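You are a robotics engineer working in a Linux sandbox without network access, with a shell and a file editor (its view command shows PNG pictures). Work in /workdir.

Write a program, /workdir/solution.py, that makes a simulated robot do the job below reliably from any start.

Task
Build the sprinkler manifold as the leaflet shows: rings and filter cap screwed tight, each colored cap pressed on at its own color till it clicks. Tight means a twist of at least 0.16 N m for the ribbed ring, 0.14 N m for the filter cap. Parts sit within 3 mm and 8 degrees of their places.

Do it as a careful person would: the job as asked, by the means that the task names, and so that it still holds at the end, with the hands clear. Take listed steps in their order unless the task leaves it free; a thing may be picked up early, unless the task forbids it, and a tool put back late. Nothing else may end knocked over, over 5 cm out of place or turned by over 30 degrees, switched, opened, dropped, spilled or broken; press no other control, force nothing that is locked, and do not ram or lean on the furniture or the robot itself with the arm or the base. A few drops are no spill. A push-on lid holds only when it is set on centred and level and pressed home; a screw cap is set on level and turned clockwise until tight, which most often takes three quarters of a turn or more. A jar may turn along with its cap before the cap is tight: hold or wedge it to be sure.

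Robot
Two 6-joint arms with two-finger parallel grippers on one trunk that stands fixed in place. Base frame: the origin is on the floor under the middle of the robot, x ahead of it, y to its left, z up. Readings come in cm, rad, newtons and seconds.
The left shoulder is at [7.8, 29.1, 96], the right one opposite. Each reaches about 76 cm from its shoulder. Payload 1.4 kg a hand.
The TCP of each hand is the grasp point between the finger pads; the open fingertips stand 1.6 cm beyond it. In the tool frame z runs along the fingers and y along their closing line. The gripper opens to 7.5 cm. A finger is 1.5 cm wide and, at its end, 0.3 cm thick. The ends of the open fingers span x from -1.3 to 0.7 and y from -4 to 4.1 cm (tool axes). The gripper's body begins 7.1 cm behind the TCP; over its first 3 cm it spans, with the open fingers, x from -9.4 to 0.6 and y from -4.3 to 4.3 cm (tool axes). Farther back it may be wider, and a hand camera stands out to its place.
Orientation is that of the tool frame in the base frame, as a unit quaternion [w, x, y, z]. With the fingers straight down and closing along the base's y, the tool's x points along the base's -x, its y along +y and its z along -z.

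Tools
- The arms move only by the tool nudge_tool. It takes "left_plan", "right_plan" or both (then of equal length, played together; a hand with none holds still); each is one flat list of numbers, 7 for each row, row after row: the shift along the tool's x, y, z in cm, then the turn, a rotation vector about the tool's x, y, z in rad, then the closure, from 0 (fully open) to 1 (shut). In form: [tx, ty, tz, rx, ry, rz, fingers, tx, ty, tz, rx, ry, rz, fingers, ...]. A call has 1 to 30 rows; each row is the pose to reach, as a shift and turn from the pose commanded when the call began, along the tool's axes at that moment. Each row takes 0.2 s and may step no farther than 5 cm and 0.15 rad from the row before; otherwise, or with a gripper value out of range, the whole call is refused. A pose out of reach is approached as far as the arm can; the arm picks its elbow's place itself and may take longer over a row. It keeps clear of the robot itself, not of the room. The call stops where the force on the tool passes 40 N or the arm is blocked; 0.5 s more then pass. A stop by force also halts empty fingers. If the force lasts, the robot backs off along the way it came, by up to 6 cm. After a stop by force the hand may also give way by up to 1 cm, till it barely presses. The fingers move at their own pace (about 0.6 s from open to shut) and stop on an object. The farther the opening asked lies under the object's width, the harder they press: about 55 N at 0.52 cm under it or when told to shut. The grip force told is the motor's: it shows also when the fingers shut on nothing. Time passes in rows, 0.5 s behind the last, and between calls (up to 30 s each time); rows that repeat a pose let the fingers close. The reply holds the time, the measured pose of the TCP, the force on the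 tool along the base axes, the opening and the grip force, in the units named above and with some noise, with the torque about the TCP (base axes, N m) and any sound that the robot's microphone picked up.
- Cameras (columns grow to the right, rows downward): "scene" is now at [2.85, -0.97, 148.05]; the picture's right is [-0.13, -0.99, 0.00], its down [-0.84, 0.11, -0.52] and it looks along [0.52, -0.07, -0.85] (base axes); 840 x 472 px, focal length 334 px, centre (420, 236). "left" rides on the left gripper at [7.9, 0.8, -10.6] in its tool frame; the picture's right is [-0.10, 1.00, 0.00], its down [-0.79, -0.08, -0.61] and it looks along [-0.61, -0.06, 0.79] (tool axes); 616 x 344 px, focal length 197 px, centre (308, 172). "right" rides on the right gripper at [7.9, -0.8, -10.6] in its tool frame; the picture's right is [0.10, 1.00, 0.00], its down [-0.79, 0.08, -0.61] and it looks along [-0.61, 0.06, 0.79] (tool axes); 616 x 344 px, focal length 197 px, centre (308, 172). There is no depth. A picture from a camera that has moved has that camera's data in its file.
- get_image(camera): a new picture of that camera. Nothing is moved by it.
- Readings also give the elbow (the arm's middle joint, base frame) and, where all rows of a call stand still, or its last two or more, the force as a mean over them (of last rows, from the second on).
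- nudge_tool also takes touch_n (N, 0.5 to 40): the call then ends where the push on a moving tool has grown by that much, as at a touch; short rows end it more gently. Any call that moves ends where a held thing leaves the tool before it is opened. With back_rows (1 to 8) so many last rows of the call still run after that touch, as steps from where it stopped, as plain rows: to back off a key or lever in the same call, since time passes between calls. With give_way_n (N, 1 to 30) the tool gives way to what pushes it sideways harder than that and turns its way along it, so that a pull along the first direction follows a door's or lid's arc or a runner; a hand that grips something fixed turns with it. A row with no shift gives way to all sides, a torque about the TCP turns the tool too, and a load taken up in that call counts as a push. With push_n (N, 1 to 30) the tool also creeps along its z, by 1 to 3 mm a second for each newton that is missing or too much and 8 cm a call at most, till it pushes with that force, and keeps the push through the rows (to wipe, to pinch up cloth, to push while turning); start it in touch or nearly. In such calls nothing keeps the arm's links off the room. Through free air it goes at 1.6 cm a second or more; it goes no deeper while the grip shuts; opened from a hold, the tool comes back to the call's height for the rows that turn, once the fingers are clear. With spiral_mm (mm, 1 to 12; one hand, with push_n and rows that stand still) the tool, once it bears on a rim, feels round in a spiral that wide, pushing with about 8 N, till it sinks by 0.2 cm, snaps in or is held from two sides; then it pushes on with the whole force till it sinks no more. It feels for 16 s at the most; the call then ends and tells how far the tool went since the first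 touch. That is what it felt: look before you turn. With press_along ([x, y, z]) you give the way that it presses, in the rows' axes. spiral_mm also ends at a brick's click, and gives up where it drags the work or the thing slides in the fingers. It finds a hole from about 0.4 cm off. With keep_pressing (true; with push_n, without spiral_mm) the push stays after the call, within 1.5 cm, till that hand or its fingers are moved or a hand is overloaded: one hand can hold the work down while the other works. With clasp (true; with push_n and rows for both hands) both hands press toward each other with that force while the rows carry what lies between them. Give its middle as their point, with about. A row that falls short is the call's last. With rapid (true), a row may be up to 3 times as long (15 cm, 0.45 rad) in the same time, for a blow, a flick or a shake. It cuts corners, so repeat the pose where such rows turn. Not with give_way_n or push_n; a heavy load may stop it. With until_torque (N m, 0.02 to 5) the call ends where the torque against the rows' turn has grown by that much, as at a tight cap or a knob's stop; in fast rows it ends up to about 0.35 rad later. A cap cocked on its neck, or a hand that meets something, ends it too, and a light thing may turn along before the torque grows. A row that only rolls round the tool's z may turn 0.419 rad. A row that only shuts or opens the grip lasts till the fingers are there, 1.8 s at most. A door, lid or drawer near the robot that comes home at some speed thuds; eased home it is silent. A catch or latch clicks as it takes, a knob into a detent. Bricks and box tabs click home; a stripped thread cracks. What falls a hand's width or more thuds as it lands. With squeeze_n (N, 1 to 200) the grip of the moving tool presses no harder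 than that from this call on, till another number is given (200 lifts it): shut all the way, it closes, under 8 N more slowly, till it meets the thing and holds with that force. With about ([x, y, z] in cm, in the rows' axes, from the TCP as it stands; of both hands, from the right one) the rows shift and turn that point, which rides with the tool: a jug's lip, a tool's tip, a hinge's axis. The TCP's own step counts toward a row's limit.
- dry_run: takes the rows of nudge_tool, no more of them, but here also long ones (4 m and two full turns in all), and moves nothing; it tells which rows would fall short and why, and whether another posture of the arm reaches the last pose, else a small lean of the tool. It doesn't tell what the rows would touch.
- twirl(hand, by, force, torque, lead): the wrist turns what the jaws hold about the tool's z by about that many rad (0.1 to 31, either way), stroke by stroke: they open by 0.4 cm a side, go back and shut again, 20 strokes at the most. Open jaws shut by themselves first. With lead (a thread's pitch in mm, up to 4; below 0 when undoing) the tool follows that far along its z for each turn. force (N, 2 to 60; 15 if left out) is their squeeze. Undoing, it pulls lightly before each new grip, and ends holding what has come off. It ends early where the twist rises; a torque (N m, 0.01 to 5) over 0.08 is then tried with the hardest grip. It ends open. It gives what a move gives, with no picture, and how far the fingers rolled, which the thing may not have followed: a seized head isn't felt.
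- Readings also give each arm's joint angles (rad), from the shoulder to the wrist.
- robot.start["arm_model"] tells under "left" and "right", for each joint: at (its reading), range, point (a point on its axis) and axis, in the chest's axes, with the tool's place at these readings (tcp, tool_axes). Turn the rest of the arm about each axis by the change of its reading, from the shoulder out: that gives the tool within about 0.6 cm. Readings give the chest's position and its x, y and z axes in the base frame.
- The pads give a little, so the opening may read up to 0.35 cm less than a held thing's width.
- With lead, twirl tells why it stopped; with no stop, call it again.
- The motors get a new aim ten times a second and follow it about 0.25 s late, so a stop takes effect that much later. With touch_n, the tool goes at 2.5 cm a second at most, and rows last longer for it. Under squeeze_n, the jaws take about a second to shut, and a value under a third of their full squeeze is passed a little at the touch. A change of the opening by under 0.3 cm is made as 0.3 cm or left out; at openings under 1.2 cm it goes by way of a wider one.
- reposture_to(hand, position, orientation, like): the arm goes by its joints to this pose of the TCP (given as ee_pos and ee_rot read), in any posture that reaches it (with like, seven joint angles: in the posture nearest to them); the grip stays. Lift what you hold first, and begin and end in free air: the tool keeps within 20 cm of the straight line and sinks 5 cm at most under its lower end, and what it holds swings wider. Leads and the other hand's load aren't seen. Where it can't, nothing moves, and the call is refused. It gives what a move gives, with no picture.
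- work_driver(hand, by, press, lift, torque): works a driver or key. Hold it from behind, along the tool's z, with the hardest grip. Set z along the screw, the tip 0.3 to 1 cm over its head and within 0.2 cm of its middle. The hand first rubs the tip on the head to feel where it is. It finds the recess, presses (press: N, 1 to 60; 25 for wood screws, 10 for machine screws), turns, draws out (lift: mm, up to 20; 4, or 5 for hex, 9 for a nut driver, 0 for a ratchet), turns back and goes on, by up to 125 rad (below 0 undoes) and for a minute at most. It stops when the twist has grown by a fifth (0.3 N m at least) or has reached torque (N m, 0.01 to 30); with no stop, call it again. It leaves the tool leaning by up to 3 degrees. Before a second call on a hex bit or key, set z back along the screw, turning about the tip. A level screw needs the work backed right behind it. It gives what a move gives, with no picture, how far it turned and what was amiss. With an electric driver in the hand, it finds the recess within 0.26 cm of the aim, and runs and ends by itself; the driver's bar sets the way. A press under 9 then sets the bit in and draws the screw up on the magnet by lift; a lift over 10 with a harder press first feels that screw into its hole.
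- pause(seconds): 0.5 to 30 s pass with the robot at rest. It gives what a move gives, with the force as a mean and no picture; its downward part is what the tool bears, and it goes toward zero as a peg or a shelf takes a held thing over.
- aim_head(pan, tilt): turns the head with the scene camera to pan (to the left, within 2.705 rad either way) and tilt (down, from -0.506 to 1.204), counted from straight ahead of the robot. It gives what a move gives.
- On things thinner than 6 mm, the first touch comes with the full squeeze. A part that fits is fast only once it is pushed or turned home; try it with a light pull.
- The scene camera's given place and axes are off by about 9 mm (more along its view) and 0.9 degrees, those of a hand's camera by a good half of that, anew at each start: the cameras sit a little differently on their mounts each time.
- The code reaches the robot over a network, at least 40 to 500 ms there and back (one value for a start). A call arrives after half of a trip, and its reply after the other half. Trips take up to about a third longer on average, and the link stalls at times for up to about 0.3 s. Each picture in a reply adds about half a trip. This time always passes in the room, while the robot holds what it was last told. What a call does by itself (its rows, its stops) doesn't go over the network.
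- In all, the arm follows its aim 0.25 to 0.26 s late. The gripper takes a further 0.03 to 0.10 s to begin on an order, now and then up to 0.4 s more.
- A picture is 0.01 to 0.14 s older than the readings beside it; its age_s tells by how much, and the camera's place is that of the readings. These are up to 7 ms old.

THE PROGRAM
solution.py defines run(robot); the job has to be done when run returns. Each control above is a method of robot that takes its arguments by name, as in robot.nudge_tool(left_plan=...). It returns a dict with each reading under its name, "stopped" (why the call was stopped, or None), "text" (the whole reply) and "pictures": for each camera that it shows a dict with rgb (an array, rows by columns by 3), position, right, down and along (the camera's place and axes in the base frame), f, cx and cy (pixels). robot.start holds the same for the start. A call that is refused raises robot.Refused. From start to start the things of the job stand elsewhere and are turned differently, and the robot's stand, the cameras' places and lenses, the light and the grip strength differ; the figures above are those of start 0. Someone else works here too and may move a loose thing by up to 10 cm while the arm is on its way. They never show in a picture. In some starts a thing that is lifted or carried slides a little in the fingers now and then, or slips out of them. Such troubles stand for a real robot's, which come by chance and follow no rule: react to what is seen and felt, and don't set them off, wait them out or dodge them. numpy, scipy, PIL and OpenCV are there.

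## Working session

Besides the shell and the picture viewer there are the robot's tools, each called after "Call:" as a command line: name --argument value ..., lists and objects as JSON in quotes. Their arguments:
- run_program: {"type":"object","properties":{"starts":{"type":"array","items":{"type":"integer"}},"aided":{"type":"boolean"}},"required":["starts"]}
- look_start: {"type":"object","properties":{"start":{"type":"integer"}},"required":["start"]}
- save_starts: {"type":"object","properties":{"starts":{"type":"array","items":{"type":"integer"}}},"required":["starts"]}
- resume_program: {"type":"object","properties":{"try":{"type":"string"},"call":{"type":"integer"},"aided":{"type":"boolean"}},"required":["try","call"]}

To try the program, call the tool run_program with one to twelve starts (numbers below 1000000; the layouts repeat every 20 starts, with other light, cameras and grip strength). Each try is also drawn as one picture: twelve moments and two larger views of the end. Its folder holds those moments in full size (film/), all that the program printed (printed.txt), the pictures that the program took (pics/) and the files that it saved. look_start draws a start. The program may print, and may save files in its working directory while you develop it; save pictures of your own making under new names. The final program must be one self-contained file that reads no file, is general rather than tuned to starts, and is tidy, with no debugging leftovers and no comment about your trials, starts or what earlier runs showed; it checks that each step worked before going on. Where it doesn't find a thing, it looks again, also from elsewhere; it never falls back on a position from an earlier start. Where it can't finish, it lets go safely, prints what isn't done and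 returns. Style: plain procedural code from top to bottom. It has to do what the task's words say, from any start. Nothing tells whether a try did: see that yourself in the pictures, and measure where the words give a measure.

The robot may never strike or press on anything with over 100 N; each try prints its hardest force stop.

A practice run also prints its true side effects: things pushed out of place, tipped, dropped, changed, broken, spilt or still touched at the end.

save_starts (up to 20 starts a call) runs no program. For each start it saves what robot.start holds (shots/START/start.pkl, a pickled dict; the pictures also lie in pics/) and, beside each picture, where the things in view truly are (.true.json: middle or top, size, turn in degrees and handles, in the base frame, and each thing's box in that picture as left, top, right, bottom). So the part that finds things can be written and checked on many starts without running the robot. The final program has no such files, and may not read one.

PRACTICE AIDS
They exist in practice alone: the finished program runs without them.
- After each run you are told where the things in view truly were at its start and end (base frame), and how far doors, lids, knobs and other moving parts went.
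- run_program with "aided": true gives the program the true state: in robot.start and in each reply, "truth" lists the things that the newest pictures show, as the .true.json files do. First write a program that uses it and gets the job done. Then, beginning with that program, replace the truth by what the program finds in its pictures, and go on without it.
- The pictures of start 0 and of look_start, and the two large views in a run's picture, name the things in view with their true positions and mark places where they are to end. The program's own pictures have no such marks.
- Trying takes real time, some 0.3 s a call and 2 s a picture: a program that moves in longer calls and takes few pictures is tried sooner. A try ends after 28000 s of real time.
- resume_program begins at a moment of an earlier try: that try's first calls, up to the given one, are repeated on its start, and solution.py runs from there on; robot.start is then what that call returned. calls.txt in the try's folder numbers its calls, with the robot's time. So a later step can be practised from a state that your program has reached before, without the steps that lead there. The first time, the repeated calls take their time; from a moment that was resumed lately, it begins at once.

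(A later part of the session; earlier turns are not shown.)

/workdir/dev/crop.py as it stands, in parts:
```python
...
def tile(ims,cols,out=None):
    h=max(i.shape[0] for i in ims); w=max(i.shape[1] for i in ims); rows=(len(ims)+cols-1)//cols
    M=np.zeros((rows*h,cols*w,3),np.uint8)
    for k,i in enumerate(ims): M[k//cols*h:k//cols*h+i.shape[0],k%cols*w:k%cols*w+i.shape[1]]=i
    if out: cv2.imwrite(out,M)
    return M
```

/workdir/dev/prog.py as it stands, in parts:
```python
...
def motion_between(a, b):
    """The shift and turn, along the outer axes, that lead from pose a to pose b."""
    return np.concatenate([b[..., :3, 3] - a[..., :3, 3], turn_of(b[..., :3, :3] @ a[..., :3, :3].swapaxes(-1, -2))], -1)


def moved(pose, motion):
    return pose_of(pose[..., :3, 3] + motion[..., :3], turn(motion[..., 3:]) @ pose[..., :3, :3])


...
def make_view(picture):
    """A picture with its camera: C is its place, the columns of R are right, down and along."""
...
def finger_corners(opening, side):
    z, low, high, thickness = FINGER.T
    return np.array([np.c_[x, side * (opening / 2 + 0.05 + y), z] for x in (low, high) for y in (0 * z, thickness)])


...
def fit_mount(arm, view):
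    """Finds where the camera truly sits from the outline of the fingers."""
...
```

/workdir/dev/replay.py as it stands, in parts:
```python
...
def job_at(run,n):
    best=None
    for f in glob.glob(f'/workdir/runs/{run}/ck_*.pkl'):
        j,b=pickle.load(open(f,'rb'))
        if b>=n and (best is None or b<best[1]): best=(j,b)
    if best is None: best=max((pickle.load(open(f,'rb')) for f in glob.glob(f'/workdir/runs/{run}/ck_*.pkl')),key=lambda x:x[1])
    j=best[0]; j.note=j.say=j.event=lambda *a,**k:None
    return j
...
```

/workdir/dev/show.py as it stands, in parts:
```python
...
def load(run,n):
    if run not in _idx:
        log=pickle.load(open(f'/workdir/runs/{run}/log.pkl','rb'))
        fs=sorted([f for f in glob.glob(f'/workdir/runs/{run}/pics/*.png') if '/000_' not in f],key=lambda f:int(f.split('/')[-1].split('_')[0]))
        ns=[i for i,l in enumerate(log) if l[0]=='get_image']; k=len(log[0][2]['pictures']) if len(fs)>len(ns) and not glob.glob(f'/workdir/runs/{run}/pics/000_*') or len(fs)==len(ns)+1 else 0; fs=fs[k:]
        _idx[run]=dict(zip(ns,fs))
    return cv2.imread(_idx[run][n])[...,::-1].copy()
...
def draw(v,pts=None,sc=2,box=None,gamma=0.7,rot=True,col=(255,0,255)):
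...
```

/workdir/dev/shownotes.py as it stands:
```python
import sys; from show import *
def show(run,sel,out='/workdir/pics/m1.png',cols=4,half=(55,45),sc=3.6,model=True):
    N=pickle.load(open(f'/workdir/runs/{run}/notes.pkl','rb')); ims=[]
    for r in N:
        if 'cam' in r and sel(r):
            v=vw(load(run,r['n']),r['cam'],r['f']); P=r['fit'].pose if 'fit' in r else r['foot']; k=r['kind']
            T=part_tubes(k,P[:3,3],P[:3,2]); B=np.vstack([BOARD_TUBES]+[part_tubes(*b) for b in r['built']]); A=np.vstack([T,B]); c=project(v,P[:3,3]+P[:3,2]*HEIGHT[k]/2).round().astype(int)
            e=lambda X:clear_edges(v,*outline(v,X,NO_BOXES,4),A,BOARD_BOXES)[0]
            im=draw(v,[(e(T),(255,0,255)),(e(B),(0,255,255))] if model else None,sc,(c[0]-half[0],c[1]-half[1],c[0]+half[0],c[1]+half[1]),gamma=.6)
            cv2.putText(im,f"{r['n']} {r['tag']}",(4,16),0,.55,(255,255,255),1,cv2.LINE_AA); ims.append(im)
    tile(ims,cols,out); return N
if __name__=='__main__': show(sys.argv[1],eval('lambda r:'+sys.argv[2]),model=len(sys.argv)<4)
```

View /workdir/pics/m1.png

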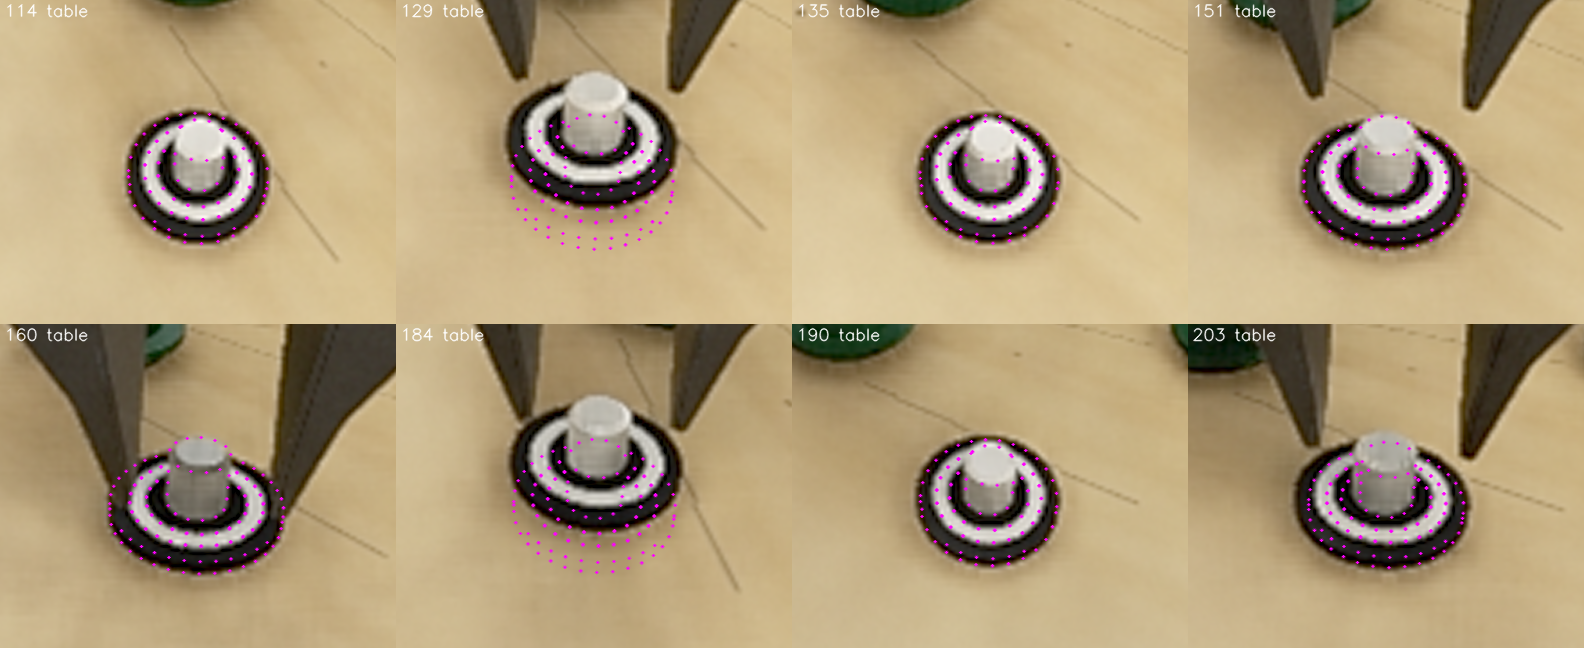

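```bash
cd /workdir/dev && cat replay.py; cat show.py | head -40; cat ../src/10_model.py | sed -n 1,146p
```

```text
from show import *
import os
_logs={}
def job_at(run,n):
    best=None
    for f in glob.glob(f'/workdir/runs/{run}/ck_*.pkl'):
        j,b=pickle.load(open(f,'rb'))
        if b>=n and (best is None or b<best[1]): best=(j,b)
    if best is None: best=max((pickle.load(open(f,'rb')) for f in glob.glob(f'/workdir/runs/{run}/ck_*.pkl')),key=lambda x:x[1])
    j=best[0]; j.note=j.say=j.event=lambda *a,**k:None
    return j
def replay(run,n,job=None):
    if run not in _logs: _logs[run]=pickle.load(open(f'/workdir/runs/{run}/log.pkl','rb'))
    log=_logs[run]; job=job or job_at(run,n); name,k,r=log[n]; arm=job.arms[k['camera']]
    p=dict(r['pictures'][arm.name],rgb=load(run,n))
    take_reading(arm,[l[2] for l in log[:n] if l[0]!='get_image'][-1]); arm.trim=np.zeros(6); arm.held=None
    job.robot=SimpleNamespace(get_image=lambda camera:dict(text='',pictures={camera:p}))
    return job,arm,look_at_board(job,arm)
def truth(run,n,job,kind):
    log=_logs[run]; T=[l[2]['truth'] for l in log[:n+1] if l[2].get('truth')][-1]; T=T['things'] if isinstance(T,dict) else T
    return [placed(job.room,np.array(t['centre'])) for t in T if kind.split()[0] in t['name'].split()]
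import sys; sys.path.insert(0,'/workdir/dev')
from prog import *
from crop import tile
import pickle,json,glob
np.set_printoptions(precision=2,suppress=True,linewidth=200)
_idx={}
def load(run,n):
    if run not in _idx:
        log=pickle.load(open(f'/workdir/runs/{run}/log.pkl','rb'))
        fs=sorted([f for f in glob.glob(f'/workdir/runs/{run}/pics/*.png') if '/000_' not in f],key=lambda f:int(f.split('/')[-1].split('_')[0]))
        ns=[i for i,l in enumerate(log) if l[0]=='get_image']; k=len(log[0][2]['pictures']) if len(fs)>len(ns) and not glob.glob(f'/workdir/runs/{run}/pics/000_*') or len(fs)==len(ns)+1 else 0; fs=fs[k:]
        _idx[run]=dict(zip(ns,fs))
    return cv2.imread(_idx[run][n])[...,::-1].copy()
def vw(rgb,cam,f):
    h,w=rgb.shape[:2]
    return SimpleNamespace(rgb=rgb.astype(np.float32),f=f,centre=np.array([w/2,h/2]),C=cam[:3,3],R=cam[:3,:3],hidden=np.zeros((h,w),np.uint8))
def draw(v,pts=None,sc=2,box=None,gamma=0.7,rot=True,col=(255,0,255)):
    h,w=v.rgb.shape[:2]; x0,y0,x1,y1=box or (0,0,w,h)
    im=cv2.warpAffine(v.rgb,np.array([[sc,0,-sc*x0+(sc-1)/2],[0,sc,-sc*y0+(sc-1)/2.]]),(int((x1-x0)*sc),int((y1-y0)*sc)),flags=cv2.INTER_CUBIC)
    im=np.ascontiguousarray((255*(np.clip(im,0,255)/255)**gamma).astype(np.uint8)[...,::-1])
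    for P,c in (pts if isinstance(pts,list) else [(pts,col)]):
        if P is None or len(P)==0: continue
        for u in (project(v,P)-[x0,y0])*sc-0.5:
            if np.abs(u).max()<5000: cv2.circle(im,tuple(int(round(a*4)) for a in u),4,c,-1,cv2.LINE_AA,2)
    return np.ascontiguousarray(im[::-1,::-1]) if rot else im
def edges(v,tubes,boxes=BOARD_BOXES,gap=4): return clear_edges(v,*outline(v,tubes,boxes,gap),tubes,boxes)[0]
"""Builds the sprinkler manifold in the order of its leaflet.

All places are in the board's frame (cm): the origin is on the table under the middle of the
plate, x points from the labels to the white pipe, y towards the filter, z up.
"""
from contextlib import suppress
from itertools import permutations
from types import SimpleNamespace

import cv2
import numpy as np
from scipy.optimize import least_squares
from scipy.spatial.transform import Rotation

cv2.setNumThreads(1)

# ---------------------------------------------------------------- what the things look like

WOOD, OLIVE, GREEN, BLACK = (215, 170, 105), (90, 95, 45), (32, 70, 35), (32, 26, 20)
WHITE, BRASS, GREY, TAN = (235, 220, 198), (190, 120, 30), (112, 105, 94), (200, 146, 86)
STEEL, SHINE, WIRE, MESH, RUST = (150, 135, 110), (225, 220, 210), (190, 162, 138), (135, 113, 108), (120, 80, 25)
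ZONE_COLOURS = {"red": (170, 35, 25), "blue": (50, 75, 125), "yellow": (210, 162, 35)}

# A loose part is a stack of tubes: foot, top, outer radius, inner radius, colour.
SHAPES = {
    "screen": [(0, 0.38, 1.22, 0.94, ZONE_COLOURS["blue"]), (0.38, 5.1, 1.2, 0.94, MESH),
               (5.1, 5.48, 1.21, 0.94, ZONE_COLOURS["blue"])],
    "diaphragm": [(0.11, 0.4, 1.7, 0, BLACK), (0.4, 0.42, 1.31, 0.99, WHITE), (0.4, 1.52, 0.58, 0, WHITE)],
    "spring": [(0, 1.6, 0.85, 0.66, WIRE)],
    "bonnet": [(0.05, 0.52, 1.75, 0, BLACK), (0.52, 0.8, 2.22, 0, GREEN), (0.8, 2.05, 1.55, 0, GREEN),
               (2.05, 2.41, 1.33, 0, GREEN), (2.41, 2.6, 0.34, 0, RUST)],
    "filter cap": [(0, 2.65, 2.22, 0, GREY), (2.65, 2.94, 1.96, 0, GREY)],
    "ring": [(0, 1.04, 2.76, 2.37, BLACK), (1.04, 1.25, 2.76, 1.7, BLACK), (1.25, 1.41, 2.66, 1.7, BLACK)],
    "coil": [(0.02, 0.82, 1.34, 0.57, BLACK), (0.82, 2.04, 1.34, 0.57, TAN), (2.04, 2.81, 1.34, 0.57, BLACK),
             (2.81, 2.94, 1.24, 0.57, BLACK)],
    **{name + " cap": [(0, 1.22, 0.96, 0, rgb), (1.22, 1.36, 0.83, 0, rgb)] for name, rgb in ZONE_COLOURS.items()},
}
COUNTS = {kind: 3 if kind in ("diaphragm", "spring", "bonnet", "ring", "coil") else 1 for kind in SHAPES}

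VALVE_Y = (4.31, -4.39, -13.09)
CUP_X, STEM_X, FILTER_Y = 1.6, -4.4, 13.31
PLATE_TOP, CUP_FLOOR, CUP_TOP, STEM_FOOT, STEM_TOP = 1.2, 5.2, 6.1, 4.8, 8.7
THREAD_LEAD = 0.3
X_AXIS, Y_AXIS, UP = np.eye(3)


def tube(base, axis, length, radius, hole, rgb):
    return np.array([*base, *axis, length, radius, hole, *rgb])


def post(x, y, foot, top, radius, hole, rgb):
    return tube((x, y, foot), UP, top - foot, radius, hole, rgb)


def part_tubes(kind, foot, axis=UP):
    return np.array([tube(foot + a * axis, axis, b - a, *rest) for a, b, *rest in SHAPES[kind]])


def bare_board():
    """The board as tubes and as boxes (low corner, high corner, colour)."""
    pipe_x, pipe_z = 7.39, 2.79
    tubes = [post(CUP_X, FILTER_Y, PLATE_TOP, 6.14, 1.78, 1.35, BLACK),
             post(CUP_X, FILTER_Y, PLATE_TOP, PLATE_TOP + 0.1, 1.35, 0, BLACK),
             tube((pipe_x, -16.65, pipe_z), Y_AXIS, FILTER_Y + 16.65, 1.24, 0, WHITE),
             tube((pipe_x, -16.66, pipe_z), Y_AXIS, 1.6, 1.51, 0, WHITE),
             tube((3.1, FILTER_Y, pipe_z), X_AXIS, pipe_x - 3.1, 1.24, 0, WHITE),
             tube((CUP_X, 14.8, pipe_z), Y_AXIS, 2.02, 1.05, 0, BLACK),
             tube((CUP_X, 16.82, pipe_z), Y_AXIS, 1.18, 1.3, 0, BRASS)]
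    boxes = [[-9.88, -18.1, 0, 9.88, 18.1, PLATE_TOP, *OLIVE]]
    for y, rgb in zip(VALVE_Y, ZONE_COLOURS.values()):
        boxes.append([-9.61, y - 3.03, PLATE_TOP, -7.74, y + 3.03, PLATE_TOP + 0.02, *rgb])
        tubes += [post(CUP_X, y, PLATE_TOP, CUP_FLOOR, 2.01, 0, GREEN),
                  post(CUP_X, y, CUP_FLOOR, CUP_TOP, 2.31, 1.89, GREEN),
                  post(CUP_X, y, CUP_FLOOR, CUP_FLOOR + 0.01, 0.68, 0, BLACK),
                  post(STEM_X, y, pipe_z, STEM_FOOT, 1.24, 0, GREEN),
                  post(STEM_X, y, STEM_FOOT, STEM_TOP - 0.08, 0.49, 0, STEEL),
                  post(STEM_X, y, STEM_TOP - 0.08, STEM_TOP, 0.43, 0, SHINE),
                  tube((-6.27, y, pipe_z), X_AXIS, 10.88, 1.37, 0, GREEN),
                  tube((-7.43, y, pipe_z), X_AXIS, 1.16, 0.95, 0, BRASS),
                  tube((pipe_x, y - 1.7, pipe_z), Y_AXIS, 3.4, 1.51, 0, WHITE),
                  tube((4.61, y, pipe_z), X_AXIS, pipe_x - 4.61, 1.51, 0, WHITE)]
    return np.array(tubes), np.array(boxes)


BOARD_TUBES, BOARD_BOXES = bare_board()
NO_BOXES = BOARD_BOXES[:0]

# A finger's sections along the tool's z: z, lowest x, highest x, thickness.
FINGER = np.array([(1.6, -0.43, 0.69, 0.24), (0.35, -1.58, 0.71, 0.45), (-1.2, -2.57, 0.74, 0.71),
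                   (-5.0, -5.2, 0.81, 2.22), (-6.3, -7.5, 0.81, 2.3)])
FULL_OPENING = 7.5


# ---------------------------------------------------------------- small geometry

inv = np.linalg.inv


def unit(v):
    return v / np.linalg.norm(v, axis=-1, keepdims=True)


def turn(vectors):
    return Rotation.from_rotvec(vectors).as_matrix()


def turn_of(matrices):
    return Rotation.from_matrix(matrices).as_rotvec()


def spin(axis, angles):
    return turn(np.multiply.outer(angles, axis))


def cross(a, b):
    return a[..., [1, 2, 0]] * b[..., [2, 0, 1]] - a[..., [2, 0, 1]] * b[..., [1, 2, 0]]


def grid(*axes):
    return np.stack(np.meshgrid(*axes, indexing="ij"), -1).reshape(-1, len(axes))


def pose_of(position, rotation=np.eye(3)):
    position = np.asarray(position, float)
    pose = np.zeros(np.broadcast_shapes(position.shape[:-1], rotation.shape[:-2]) + (4, 4))
    pose[..., :3, :3], pose[..., :3, 3], pose[..., 3, 3] = rotation, position, 1
    return pose


def motion_pose(motion):
    return pose_of(motion[..., :3], turn(motion[..., 3:]))


def motion_between(a, b):
    """The shift and turn, along the outer axes, that lead from pose a to pose b."""
    return np.concatenate([b[..., :3, 3] - a[..., :3, 3], turn_of(b[..., :3, :3] @ a[..., :3, :3].swapaxes(-1, -2))], -1)


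def moved(pose, motion):
    return pose_of(pose[..., :3, 3] + motion[..., :3], turn(motion[..., 3:]) @ pose[..., :3, :3])


def placed(pose, points):
    return points @ pose[..., :3, :3].swapaxes(-1, -2) + (pose[..., None, :3, 3] if pose.ndim > 2 else pose[:3, 3])
```

```bash
cd /workdir && cat src/20_vision.py | sed -n 1,210p
```

```text
# ---------------------------------------------------------------- pictures and the model

def make_view(picture):
    """A picture with its camera: C is its place, the columns of R are right, down and along."""
    u, _, v = np.linalg.svd(np.array([picture["right"], picture["down"], picture["along"]]).T)
    rgb = np.asarray(picture["rgb"], np.float32)
    return SimpleNamespace(rgb=rgb, f=picture["f"], centre=np.array([picture["cx"], picture["cy"]]),
                           C=np.array(picture["position"], float), R=u @ v,
                           hidden=np.zeros(rgb.shape[:2], np.uint8))


def project(view, points):
    local = (np.asarray(points) - view.C) @ view.R
    return local[..., :2] / np.maximum(local[..., 2:], 0.5) * view.f + view.centre


def rays(view, pixels):
    return unit(np.c_[(pixels - view.centre) / view.f, np.ones(len(pixels))] @ view.R.T)


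def in_sight(view, pixels, margin=4):
    height, width = view.hidden.shape
    inside = ((pixels > margin) & (pixels < [width - margin, height - margin])).all(-1)
    at = np.where(inside[..., None], pixels, 0).astype(int)
    return inside & (view.hidden[at[..., 1], at[..., 0]] == 0)


def cast(origin, directions, tubes, boxes):
    """Distance (1000 where only the table is met) and expected colour along rays."""
    axis, length, outer, inner = tubes[:, 3:6], tubes[:, 6], tubes[:, 7], tubes[:, 8]
    w = origin - tubes[:, :3]
    wa, da = (w * axis).sum(1), directions @ axis.T
    a, b, c = 1 - da * da + 1e-12, directions @ w.T - wa * da, (w * w).sum(1) - wa * wa
    with np.errstate(invalid="ignore", divide="ignore"):
        walls = [(-b - np.sqrt(b * b - a * (c - outer ** 2))) / a, (-b + np.sqrt(b * b - a * (c - inner ** 2))) / a]
        hits = [np.where((t > 0) & (np.abs(wa + t * da - length / 2) < length / 2), t, 1e3) for t in walls]
        t = (np.where(wa > length, length, 0) - wa) / da
        radial = c + 2 * b * t + a * t * t
        hits.append(np.where((t > 0) & (radial < outer ** 2) & (radial >= inner ** 2), t, 1e3))
    hits = np.hstack(hits)
    n, first = np.arange(len(directions)), hits.argmin(1)
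    t = hits[n, first]
    face, k = np.divmod(first, len(tubes))
    upward = np.clip((w[k, 2] + t * directions[:, 2] - (wa[k] + t * da[n, k]) * axis[k, 2]) / outer[k], -1, 1)
    light = np.choose(face, [0.68 + 0.32 * upward, 0.4, 0.68 + 0.32 * np.abs(axis[k, 2])])
    rgb = np.where(t[:, None] < 1e3, tubes[k, 9:] * light[:, None], WOOD)
    for box in boxes:
        with np.errstate(divide="ignore"):
            low, high = (box[:3] - origin) / directions, (box[3:6] - origin) / directions
        near = np.minimum(low, high)
        entry = near.max(1)
        hit = (entry > 0) & (entry < np.maximum(low, high).min(1)) & (entry < t)
        t[hit] = entry[hit]
        rgb[hit] = box[6:] * np.where(near[hit].argmax(1) == 2, 1, 0.55)[:, None]
    return t, rgb


def outline(view, tubes, boxes, gap):
    """Points, about gap pixels apart, and tangents on all rims, contours and box edges."""
    scale = view.f / gap / np.linalg.norm(tubes[:, :3] + tubes[:, 3:6] * tubes[:, 6:7] / 2 - view.C, axis=1)
    sizes = tubes[:, [7, 7, 8, 8, 6, 6]] * [6.3, 6.3, 6.3, 6.3, 1, 1]
    counts = np.minimum(np.ceil(sizes * scale[:, None] - 0.2), 90).astype(int).ravel()
    which = np.repeat(np.arange(len(counts)), counts)
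    share = ((np.arange(len(which)) - (np.cumsum(counts) - counts)[which] + 0.5) / counts[which])[:, None]
    t, edge = tubes[which // 6], (which % 6)[:, None]
    axis, w = t[:, 3:6], view.C - t[:, :3]
    w = w - (w * axis).sum(1, keepdims=True) * axis
    distance = np.linalg.norm(w, axis=1, keepdims=True)
    e1, e2 = w / distance, cross(axis, w / distance)
    radius = np.where(edge // 2 == 1, t[:, 8:9], t[:, 7:8])
    angle = np.where(edge >= 4, np.arccos(np.minimum(radius / distance, 1)) * (9 - 2 * edge), 2 * np.pi * share)
    points = [t[:, :3] + axis * t[:, 6:7] * np.where(edge >= 4, share, edge % 2)
              + radius * (e1 * np.cos(angle) + e2 * np.sin(angle))]
    tangents = [np.where(edge >= 4, axis, e2 * np.cos(angle) - e1 * np.sin(angle))]
    for box in boxes:
        size = box[3:6] - box[:3]
        scale = view.f / gap / np.linalg.norm(box[:3] + size / 2 - view.C)
        for along, side, level in grid([0, 1], [0, 1], [1, 0] if size[2] > 0.2 else [1]):
            count = int(min(size[along] * scale, 50)) + 1
            shares = np.tile([side, side, float(level)], (count, 1))
            shares[:, along] = (np.arange(count) + 0.5) / count
            points.append(box[:3] + shares * size)
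            tangents.append(np.tile(np.eye(3)[along], (count, 1)))
    return np.vstack(points), np.vstack(tangents)


def normals_of(view, points, tangents):
    return unit(project(view, points + 0.01 * tangents) - project(view, points) + 1e-12)[:, ::-1] * [1, -1]


def clear_edges(view, points, tangents, tubes, boxes, shading=True):
    """Those of the points that should show as plain edges (also by mere shading?), with normal and colour step."""
    keep = in_sight(view, project(view, points)) & ((points - view.C) @ view.R[:, 2] > 2)
    points, tangents = points[keep], tangents[keep]
    keep = cast(view.C, unit(points - view.C), tubes, boxes)[0] > np.linalg.norm(points - view.C, axis=1) - 0.08
    points, normals = points[keep], normals_of(view, points[keep], tangents[keep])
    pixels = project(view, points)
    a, b, c, d = (cast(view.C, rays(view, pixels + k * normals), tubes, boxes)[1] for k in (-1.6, -0.3, 0.3, 1.6))
    size = np.linalg.norm(c - b, axis=1)
    keep = (size > 14) & (np.linalg.norm(a - b, axis=1) + np.linalg.norm(d - c, axis=1) < 0.5 * size)
    keep &= shading | (np.linalg.norm(unit(c) - unit(b), axis=1) > 0.001)
    return points[keep], normals[keep], (c - b)[keep]


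def match_edges(view, points, normals, steps, reach):
    """The pixel of the best fitting edge along each normal, and its weight."""
    pixels = project(view, points)
    if len(points) == 0:
        return pixels, np.zeros(0)
    offsets = np.arange(-reach - 1, reach + 1.01, 0.5)
    profile = 0
    for k in (-1.2, 0, 1.2):
        at = ((pixels + k * normals[:, ::-1] * [1, -1] - 0.5)[:, None] + offsets[:, None] * normals[:, None])
        profile = profile + cv2.remap(view.rgb, at.astype(np.float32), None, cv2.INTER_CUBIC,
                                      borderMode=cv2.BORDER_REPLICATE) / 3
    change = profile[:, 2:] - profile[:, :-2]
    slope = (change * unit(steps)[:, None]).sum(2)
    slope *= np.clip(slope / (np.linalg.norm(change, axis=2) + 1e-6), 0, 1) ** 2
    share = slope[:, 1:-1] / np.linalg.norm(steps, axis=1)[:, None]
    peak = (slope[:, 1:-1] >= slope[:, 2:]) & (slope[:, 1:-1] > slope[:, :-2])
    score = peak * np.minimum(share, 0.6 + 0.1 * share) * np.exp(-0.5 * (offsets[2:-2] / reach) ** 2)
    n, k = np.arange(len(points)), score.argmax(1) + 1
    a, b, c = slope[n, k - 1], slope[n, k], slope[n, k + 1]
    offset = offsets[k + 1] + 0.25 * np.clip((a - c) / np.minimum(a - 2 * b + c, -1e-6), -1, 1)
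    weight = np.where((score.max(1) > 0.08) & (b > 3), np.clip(b / 20, 0.2, 1), 0)
    return pixels + offset[:, None] * normals, weight


def fit_motion(view, find_edges, pivot, prior, reaches):
    """Shifts and turns (about pivot) a model until its edges lie on those of the picture.

    find_edges(move) gives the edges of the model as moved; prior is the information matrix of
    shift and turn. Returns the motion, its information, and how many edges and what share fit.
    """
    motion, information, errors, weight = np.zeros(6), np.zeros((6, 6)), np.zeros(0), np.zeros(0)
    for reach in reaches:
        points, normals, steps = find_edges(motion)
        found, weight = match_edges(view, points, normals, steps, reach)
        levers = (points - pivot - motion[:3]) @ turn(motion[3:])
        for _ in range(5):
            arms = levers @ turn(motion[3:]).T
            points = pivot + motion[:3] + arms
            errors = ((project(view, points) - found) * normals).sum(1)
            local = (points - view.C) @ view.R
            slope = np.c_[normals, -(normals * local[:, :2]).sum(1) / local[:, 2]] * view.f / local[:, 2:] @ view.R.T
            jacobian = np.c_[slope, cross(arms, slope)]
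            trust = weight / (1 + (errors / (0.3 * reach)) ** 2) ** 2 / (0.4 * reach) ** 2
            information = jacobian.T @ (jacobian * trust[:, None])
            motion = motion - np.linalg.solve(information + prior, jacobian.T @ (trust * errors) + prior @ motion)
    count = int(((np.abs(errors) < 0.9) & (weight > 0)).sum())
    return SimpleNamespace(motion=motion, information=information, expected=len(errors), count=count, share=count / max(len(errors), 1))


def spread(shift, angle):
    """The information matrix of a motion that is known to within these sizes."""
    return np.diag(np.r_[np.broadcast_to(shift, 3), np.broadcast_to(angle, 3)] ** -2.0)


def carried(view, motion, pivot):
    """The view that sees the unmoved model as this view sees the moved one."""
    back = turn(motion[3:]).T
    return SimpleNamespace(**{**vars(view), "C": pivot + back @ (view.C - pivot - motion[:3]), "R": back @ view.R})


def fit_camera(view, tubes, pivot, prior, reaches):
    """Sets the view's camera to where the board fits the picture."""
    def find_edges(motion):
        other = carried(view, motion, pivot)
        points, normals, steps = clear_edges(other, *outline(other, tubes, BOARD_BOXES, 4), tubes, BOARD_BOXES)
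        return pivot + motion[:3] + (points - pivot) @ turn(motion[3:]).T, normals, steps

    fit = fit_motion(view, find_edges, pivot, prior, reaches)
    vars(view).update(vars(carried(view, fit.motion, pivot)))
    return fit


def tones(rgb):
    """Brightness and two colour differences, in which the light's strength is a mere offset."""
    return np.log(rgb + 25.0) @ np.array([[0.3, 1.4, -1.2], [0.5, 0, 2.4], [0.2, -1.4, -1.2]], np.float32)


def coarse_fit(view, motions, blur):
    """Of these motions of the board, takes the one at which its colours best match the picture."""
    spots = grid(np.arange(-13, 13, 1.3), np.arange(-21, 21.1, 1.3), [2.0])
    spots = spots[in_sight(view, project(view, spots))]
    directions = unit(spots - view.C)
    distance, rgb = cast(view.C, directions, BOARD_TUBES, BOARD_BOXES)
    points = view.C + directions * np.minimum(distance, -view.C[2] / directions[:, 2])[:, None]
    expected, picture = tones(rgb), cv2.GaussianBlur(tones(view.rgb), (0, 0), blur)
    expected = expected - expected.mean(0)
    scores = []
    for chunk in np.array_split(motions, len(motions) // 400 + 1):
        pixels = project(view, points @ Rotation.from_rotvec(chunk[:, 3:]).as_matrix().transpose(0, 2, 1) + chunk[:, None, :3])
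        seen = cv2.remap(picture, (pixels - 0.5).astype(np.float32), None, cv2.INTER_NEAREST, borderMode=cv2.BORDER_REPLICATE)
        seen = (seen - seen.mean(1, keepdims=True)) * in_sight(view, pixels, 0)[..., None]
        scores.append((seen * expected).sum((1, 2)) / np.sqrt((seen ** 2).sum((1, 2)) * (expected ** 2).sum() + 1e-6))
    best = np.concatenate(scores).argmax()
    vars(view).update(vars(carried(view, motions[best], np.zeros(3))))


def find_board(view):
    """Looks for the board all over the table; leaves the head's view in the board's frame."""
    view.C = view.C - [55, -10, 74]
    for size, angle, blur in ((2.0, 0.12, 3.0), (0.5, 0.03, 1.2)):
        counts = (10, 17, 5) if size > 1 else (4, 4, 4)
        x, y, yaw = grid(*(np.arange(-n, n + 1) for n in counts)).T
        coarse_fit(view, np.c_[x * size, y * size, 0 * x, 0 * x, 0 * x, yaw * angle], blur)
    return fit_camera(view, BOARD_TUBES, np.zeros(3), spread(2.0, (0.015, 0.015, 0.05)), (4, 3, 2, 2))
```

```bash
cd /workdir/dev && cat > mounts.py <<'EOF'
from replay import *
def views(run):
    log=pickle.load(open(f'/workdir/runs/{run}/log.pkl','rb')); job=job_at(run,0); out={'left':[],'right':[]}
    for n,(name,k,r) in enumerate(log):
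        if name=='get_image' and k['camera'] in out and len(out[k['camera']])<6:
            arm=job.arms[k['camera']]; p=dict(r['pictures'][arm.name],rgb=load(run,n)); v=make_view(p)
            op=[l[2] for l in log[:n] if l[0]!='get_image'][-1][arm.name+'_opening']
            out[arm.name].append((n,v,op))
    return job,out
if __name__=='__main__':
  for run in sys.argv[1:]:
    job,out=views(run); ims=[]
    for name,L in out.items():
        arm=job.arms[name]; final=arm.mount; arm.mount=arm.given_mount; mounts=[]
        for n,v,op in L:
            arm.opening=op; v.C,v.R=arm.mount[:3,3],arm.mount[:3,:3]
            m=fit_mount(arm,v); mounts.append(m); d=motion_between(arm.given_mount,m[0])
            best = sorted(mounts, key=lambda m: -m[1].count)[:4]
            arm.mount = moved(arm.given_mount, np.median([motion_between(arm.given_mount, m[0]) for m in best], axis=0))
            print(run,name,n,op,(arm.given_mount[:3,:3].T@d[:3]).round(2),np.degrees(arm.given_mount[:3,:3].T@d[3:]).round(2),m[1].count)
            v.C,v.R=final[:3,3],final[:3,:3]
            P=np.vstack([np.linspace(a,b,8) for s in(-1,1) for c in finger_corners(op,s) for a,b in zip(c,c[1:])])
            ims.append(draw(v,P,1.25,(108,150,508,344),gamma=.5))
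    tile(ims,3,'/workdir/pics/m1.png')
EOF
python3 mounts.py 029_start8 029_start18
```

```text
029_start8 left 7 7.51 [-0.11 -0.49 -0.06] [ 0.15 -0.08 -0.  ] 69
029_start8 left 9 5.0 [-0.09 -0.44 -0.05] [ 0.34 -0.15 -0.02] 77
029_start8 left 11 3.0 [-0.09 -0.44  0.01] [ 0.44 -0.15  0.01] 74
029_start8 left 13 5.99 [-0.09 -0.46 -0.  ] [ 0.3  -0.22 -0.07] 60
029_start8 left 15 4.0 [-0.1  -0.43 -0.02] [ 0.48 -0.12 -0.01] 66
029_start8 left 17 2.0 [-0.1  -0.39 -0.08] [ 0.55 -0.14 -0.06] 74
029_start8 right 20 7.51 [-0.12  0.16  0.32] [0.14 0.01 0.05] 66
029_start8 right 22 5.0 [-0.12  0.2   0.32] [ 0.32  0.   -0.01] 68
029_start8 right 24 3.0 [-0.09  0.24  0.25] [ 0.49 -0.05 -0.02] 77
029_start8 right 26 5.99 [-0.12  0.22  0.35] [0.46 0.03 0.04] 72
029_start8 right 28 4.0 [-0.11  0.24  0.34] [ 0.57 -0.   -0.02] 74
029_start8 right 30 2.0 [-0.1   0.27  0.28] [ 0.62 -0.01  0.02] 76
029_start18 left 7 7.51 [ 0.33 -0.11  0.41] [-0.2   0.07 -0.02] 75
029_start18 left 9 4.99 [ 0.35 -0.1   0.41] [-0.23  0.   -0.01] 73
029_start18 left 11 2.99 [ 0.33 -0.1   0.4 ] [-0.18  0.1   0.03] 71
029_start18 left 13 6.0 [ 0.35 -0.1   0.39] [-0.21  0.03  0.01] 64
029_start18 left 15 4.0 [ 0.35 -0.09  0.33] [-0.26  0.   -0.03] 65
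029_start18 left 17 2.0 [ 0.35 -0.07  0.21] [-0.2   0.01 -0.02] 71
029_start18 right 20 7.51 [ 0.16  0.07 -0.2 ] [-0.1  -0.04 -0.19] 36
029_start18 right 22 4.99 [ 0.27  0.08 -0.5 ] [-0.2  -0.05 -0.31] 39
029_start18 right 24 2.99 [0.6  0.07 0.59] [-0.17 -0.28 -0.56] 46
029_start18 right 26 6.0 [ 0.27  0.06 -0.11] [-0.2  -0.05 -0.36] 31
029_start18 right 28 4.0 [0.57 0.08 0.63] [-0.24 -0.23 -0.61] 45
029_start18 right 30 2.0 [ 0.56 -0.13  1.37] [-0.27  0.12 -0.11] 74
```

View /workdir/pics/m1.png

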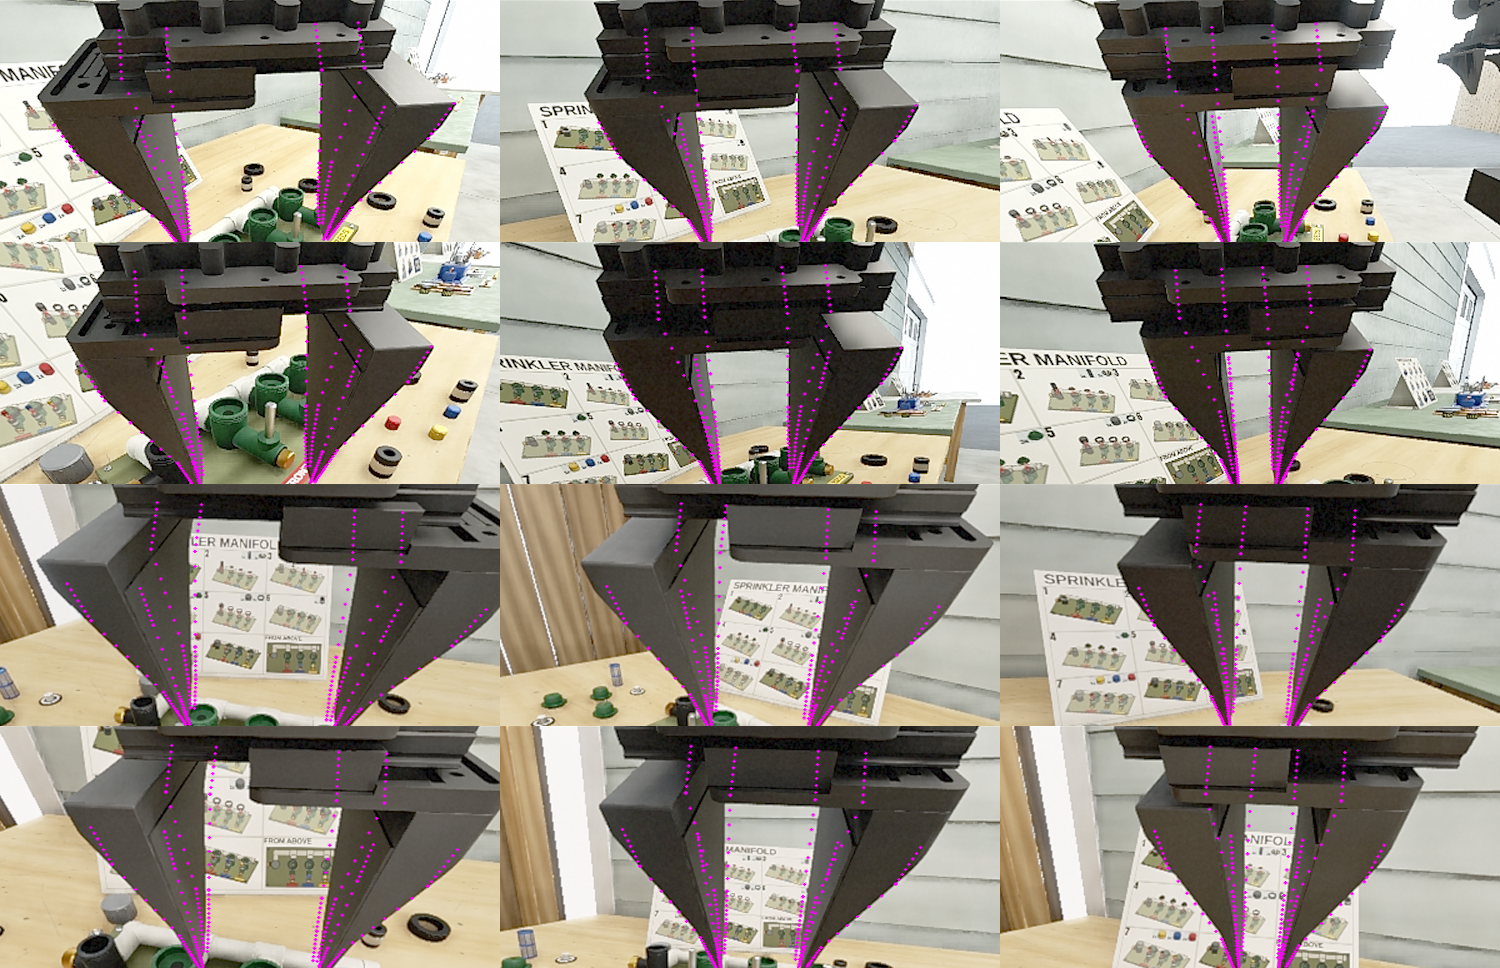

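```bash
cd /workdir/dev && python3 shownotes.py 029_start18 "r['n'] in (541,551,554,561,572,574,589,594)" && ls ../shots | tr '\n' ' '
```

```text
0 1 10 11 12 13 14 15 16 17 18 19 2 3 4 5 6 7 8 9 
```

View /workdir/pics/m1.png

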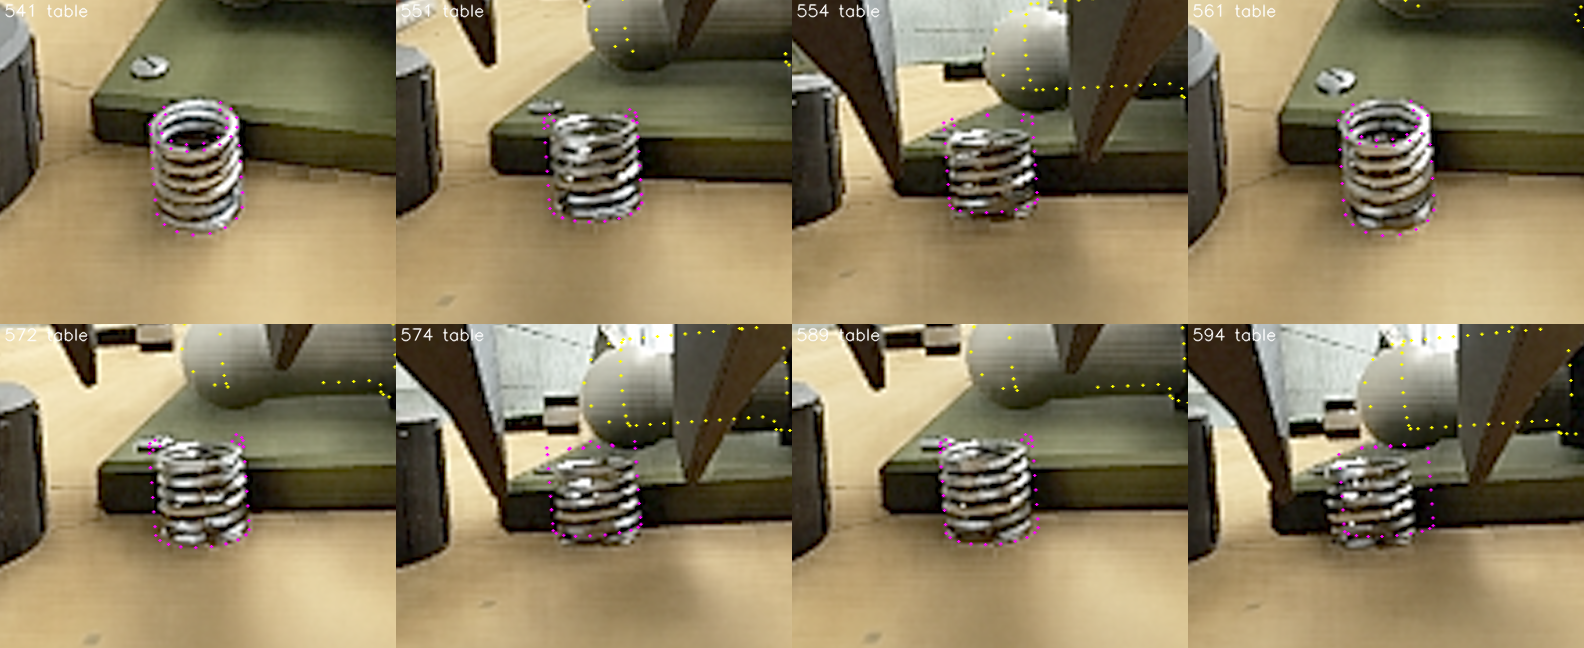

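```bash
cd /workdir/runs && for f in 02[5-9]_start*/notes.txt; do awk -v f=${f%/*} '$2=="take"{ if(p) print p, r; p=""; r=""; if (($3=="spring"||$4=="cap"&&$3!="filter"||$3=="diaphragm") && $NF>=0.55) p=f" "$1" "$3" "$NF} p&&$2=="held"&&r==""{r="held"} p&&$2=="recover"&&r==""{r="REC"} END{if(p)print p,r}' $f; done | cut -c1-80
```

```text
026_start0 61 diaphragm 0.65 REC
026_start0 295 spring 0.6 REC
026_start0 308 spring 0.6 REC
026_start0 317 spring 0.6 REC
026_start0 328 spring 0.6 REC
026_start0 351 spring 0.55 REC
026_start14 270 spring 0.8 REC
026_start17 250 spring 0.85 held
026_start3 141 diaphragm 0.8 held
026_start6 157 diaphragm 0.8 REC
026_start6 168 diaphragm 0.8 REC
026_start6 180 diaphragm 0.8 REC
026_start6 208 diaphragm 0.9 REC
026_start6 214 diaphragm 0.9 REC
026_start9 95 diaphragm 0.65 held
026_start9 125 diaphragm 0.85 REC
026_start9 145 diaphragm 0.85 REC
026_start9 154 diaphragm 0.85 REC
026_start9 162 diaphragm 0.85 REC
026_start9 177 diaphragm 0.9 REC
027_start1 145 diaphragm 0.6 held
027_start1 245 spring 0.7 held
027_start1 280 spring 0.75 held
027_start13 179 diaphragm 0.8 held
027_start2 66 diaphragm 0.55 held
027_start2 150 diaphragm 0.7 held
027_start2 202 spring 0.65 held
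027_start2 303 spring 0.9 held
027_start4 151 diaphragm 0.65 held
027_start4 267 spring 0.85 REC
027_start4 272 spring 0.85 REC
027_start4 278 spring 0.85 REC
027_start4 286 spring 0.85 REC
027_start5 165 diaphragm 0.75 held
027_start8 178 diaphragm 0.7 held
028_start16 148 diaphragm 0.9 held
028_start19 116 diaphragm 0.7 held
028_start2 67 diaphragm 0.55 held
028_start2 158 diaphragm 0.65 held
028_start2 216 spring 0.65 
028_start4 128 diaphragm 0.65 held
028_start8 369 diaphragm 0.7 held
029_start18 539 spring 0.85 REC
029_start18 559 spring 0.9 REC
029_start18 577 spring 0.9 REC
029_start8 177 diaphragm 0.7 held
```

Call:
save_starts --starts '[1000,1001,1002,1003,1004,1005,1006,1007,1008,1009,1010,1011,1012,1013,1014,1015,1016,1017,1018,1019]'

```text
shots/1000: start.pkl, pics/000_scene.true.json, pics/000_right.true.json, pics/000_left.true.json
shots/1001: start.pkl, pics/000_scene.true.json, pics/000_right.true.json, pics/000_left.true.json
shots/1002: start.pkl, pics/000_scene.true.json, pics/000_right.true.json, pics/000_left.true.json
shots/1003: start.pkl, pics/000_scene.true.json, pics/000_right.true.json, pics/000_left.true.json
shots/1004: start.pkl, pics/000_scene.true.json, pics/000_right.true.json, pics/000_left.true.json
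shots/1005: start.pkl, pics/000_scene.true.json, pics/000_right.true.json, pics/000_left.true.json
shots/1006: start.pkl, pics/000_scene.true.json, pics/000_right.true.json, pics/000_left.true.json
shots/1007: start.pkl, pics/000_scene.true.json, pics/000_right.true.json, pics/000_left.true.json
shots/1008: start.pkl, pics/000_scene.true.json, pics/000_right.true.json, pics/000_left.true.json
shots/1009: start.pkl, pics/000_scene.true.json, pics/000_right.true.json, pics/000_left.true.json
shots/1010: start.pkl, pics/000_scene.true.json, pics/000_right.true.json, pics/000_left.true.json
shots/1011: start.pkl, pics/000_scene.true.json, pics/000_right.true.json, pics/000_left.true.json
shots/1012: start.pkl, pics/000_scene.true.json, pics/000_right.true.json, pics/000_left.true.json
shots/1013: start.pkl, pics/000_scene.true.json, pics/000_right.true.json, pics/000_left.true.json
shots/1014: start.pkl, pics/000_scene.true.json, pics/000_right.true.json, pics/000_left.true.json
shots/1015: start.pkl, pics/000_scene.true.json, pics/000_right.true.json, pics/000_left.true.json
shots/1016: start.pkl, pics/000_scene.true.json, pics/000_right.true.json, pics/000_left.true.json
shots/1017: start.pkl, pics/000_scene.true.json, pics/000_right.true.json, pics/000_left.true.json
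shots/1018: start.pkl, pics/000_scene.true.json, pics/000_right.true.json, pics/000_left.true.json
shots/1019: start.pkl, pics/000_scene.true.json, pics/000_right.true.json, pics/000_left.true.json
```

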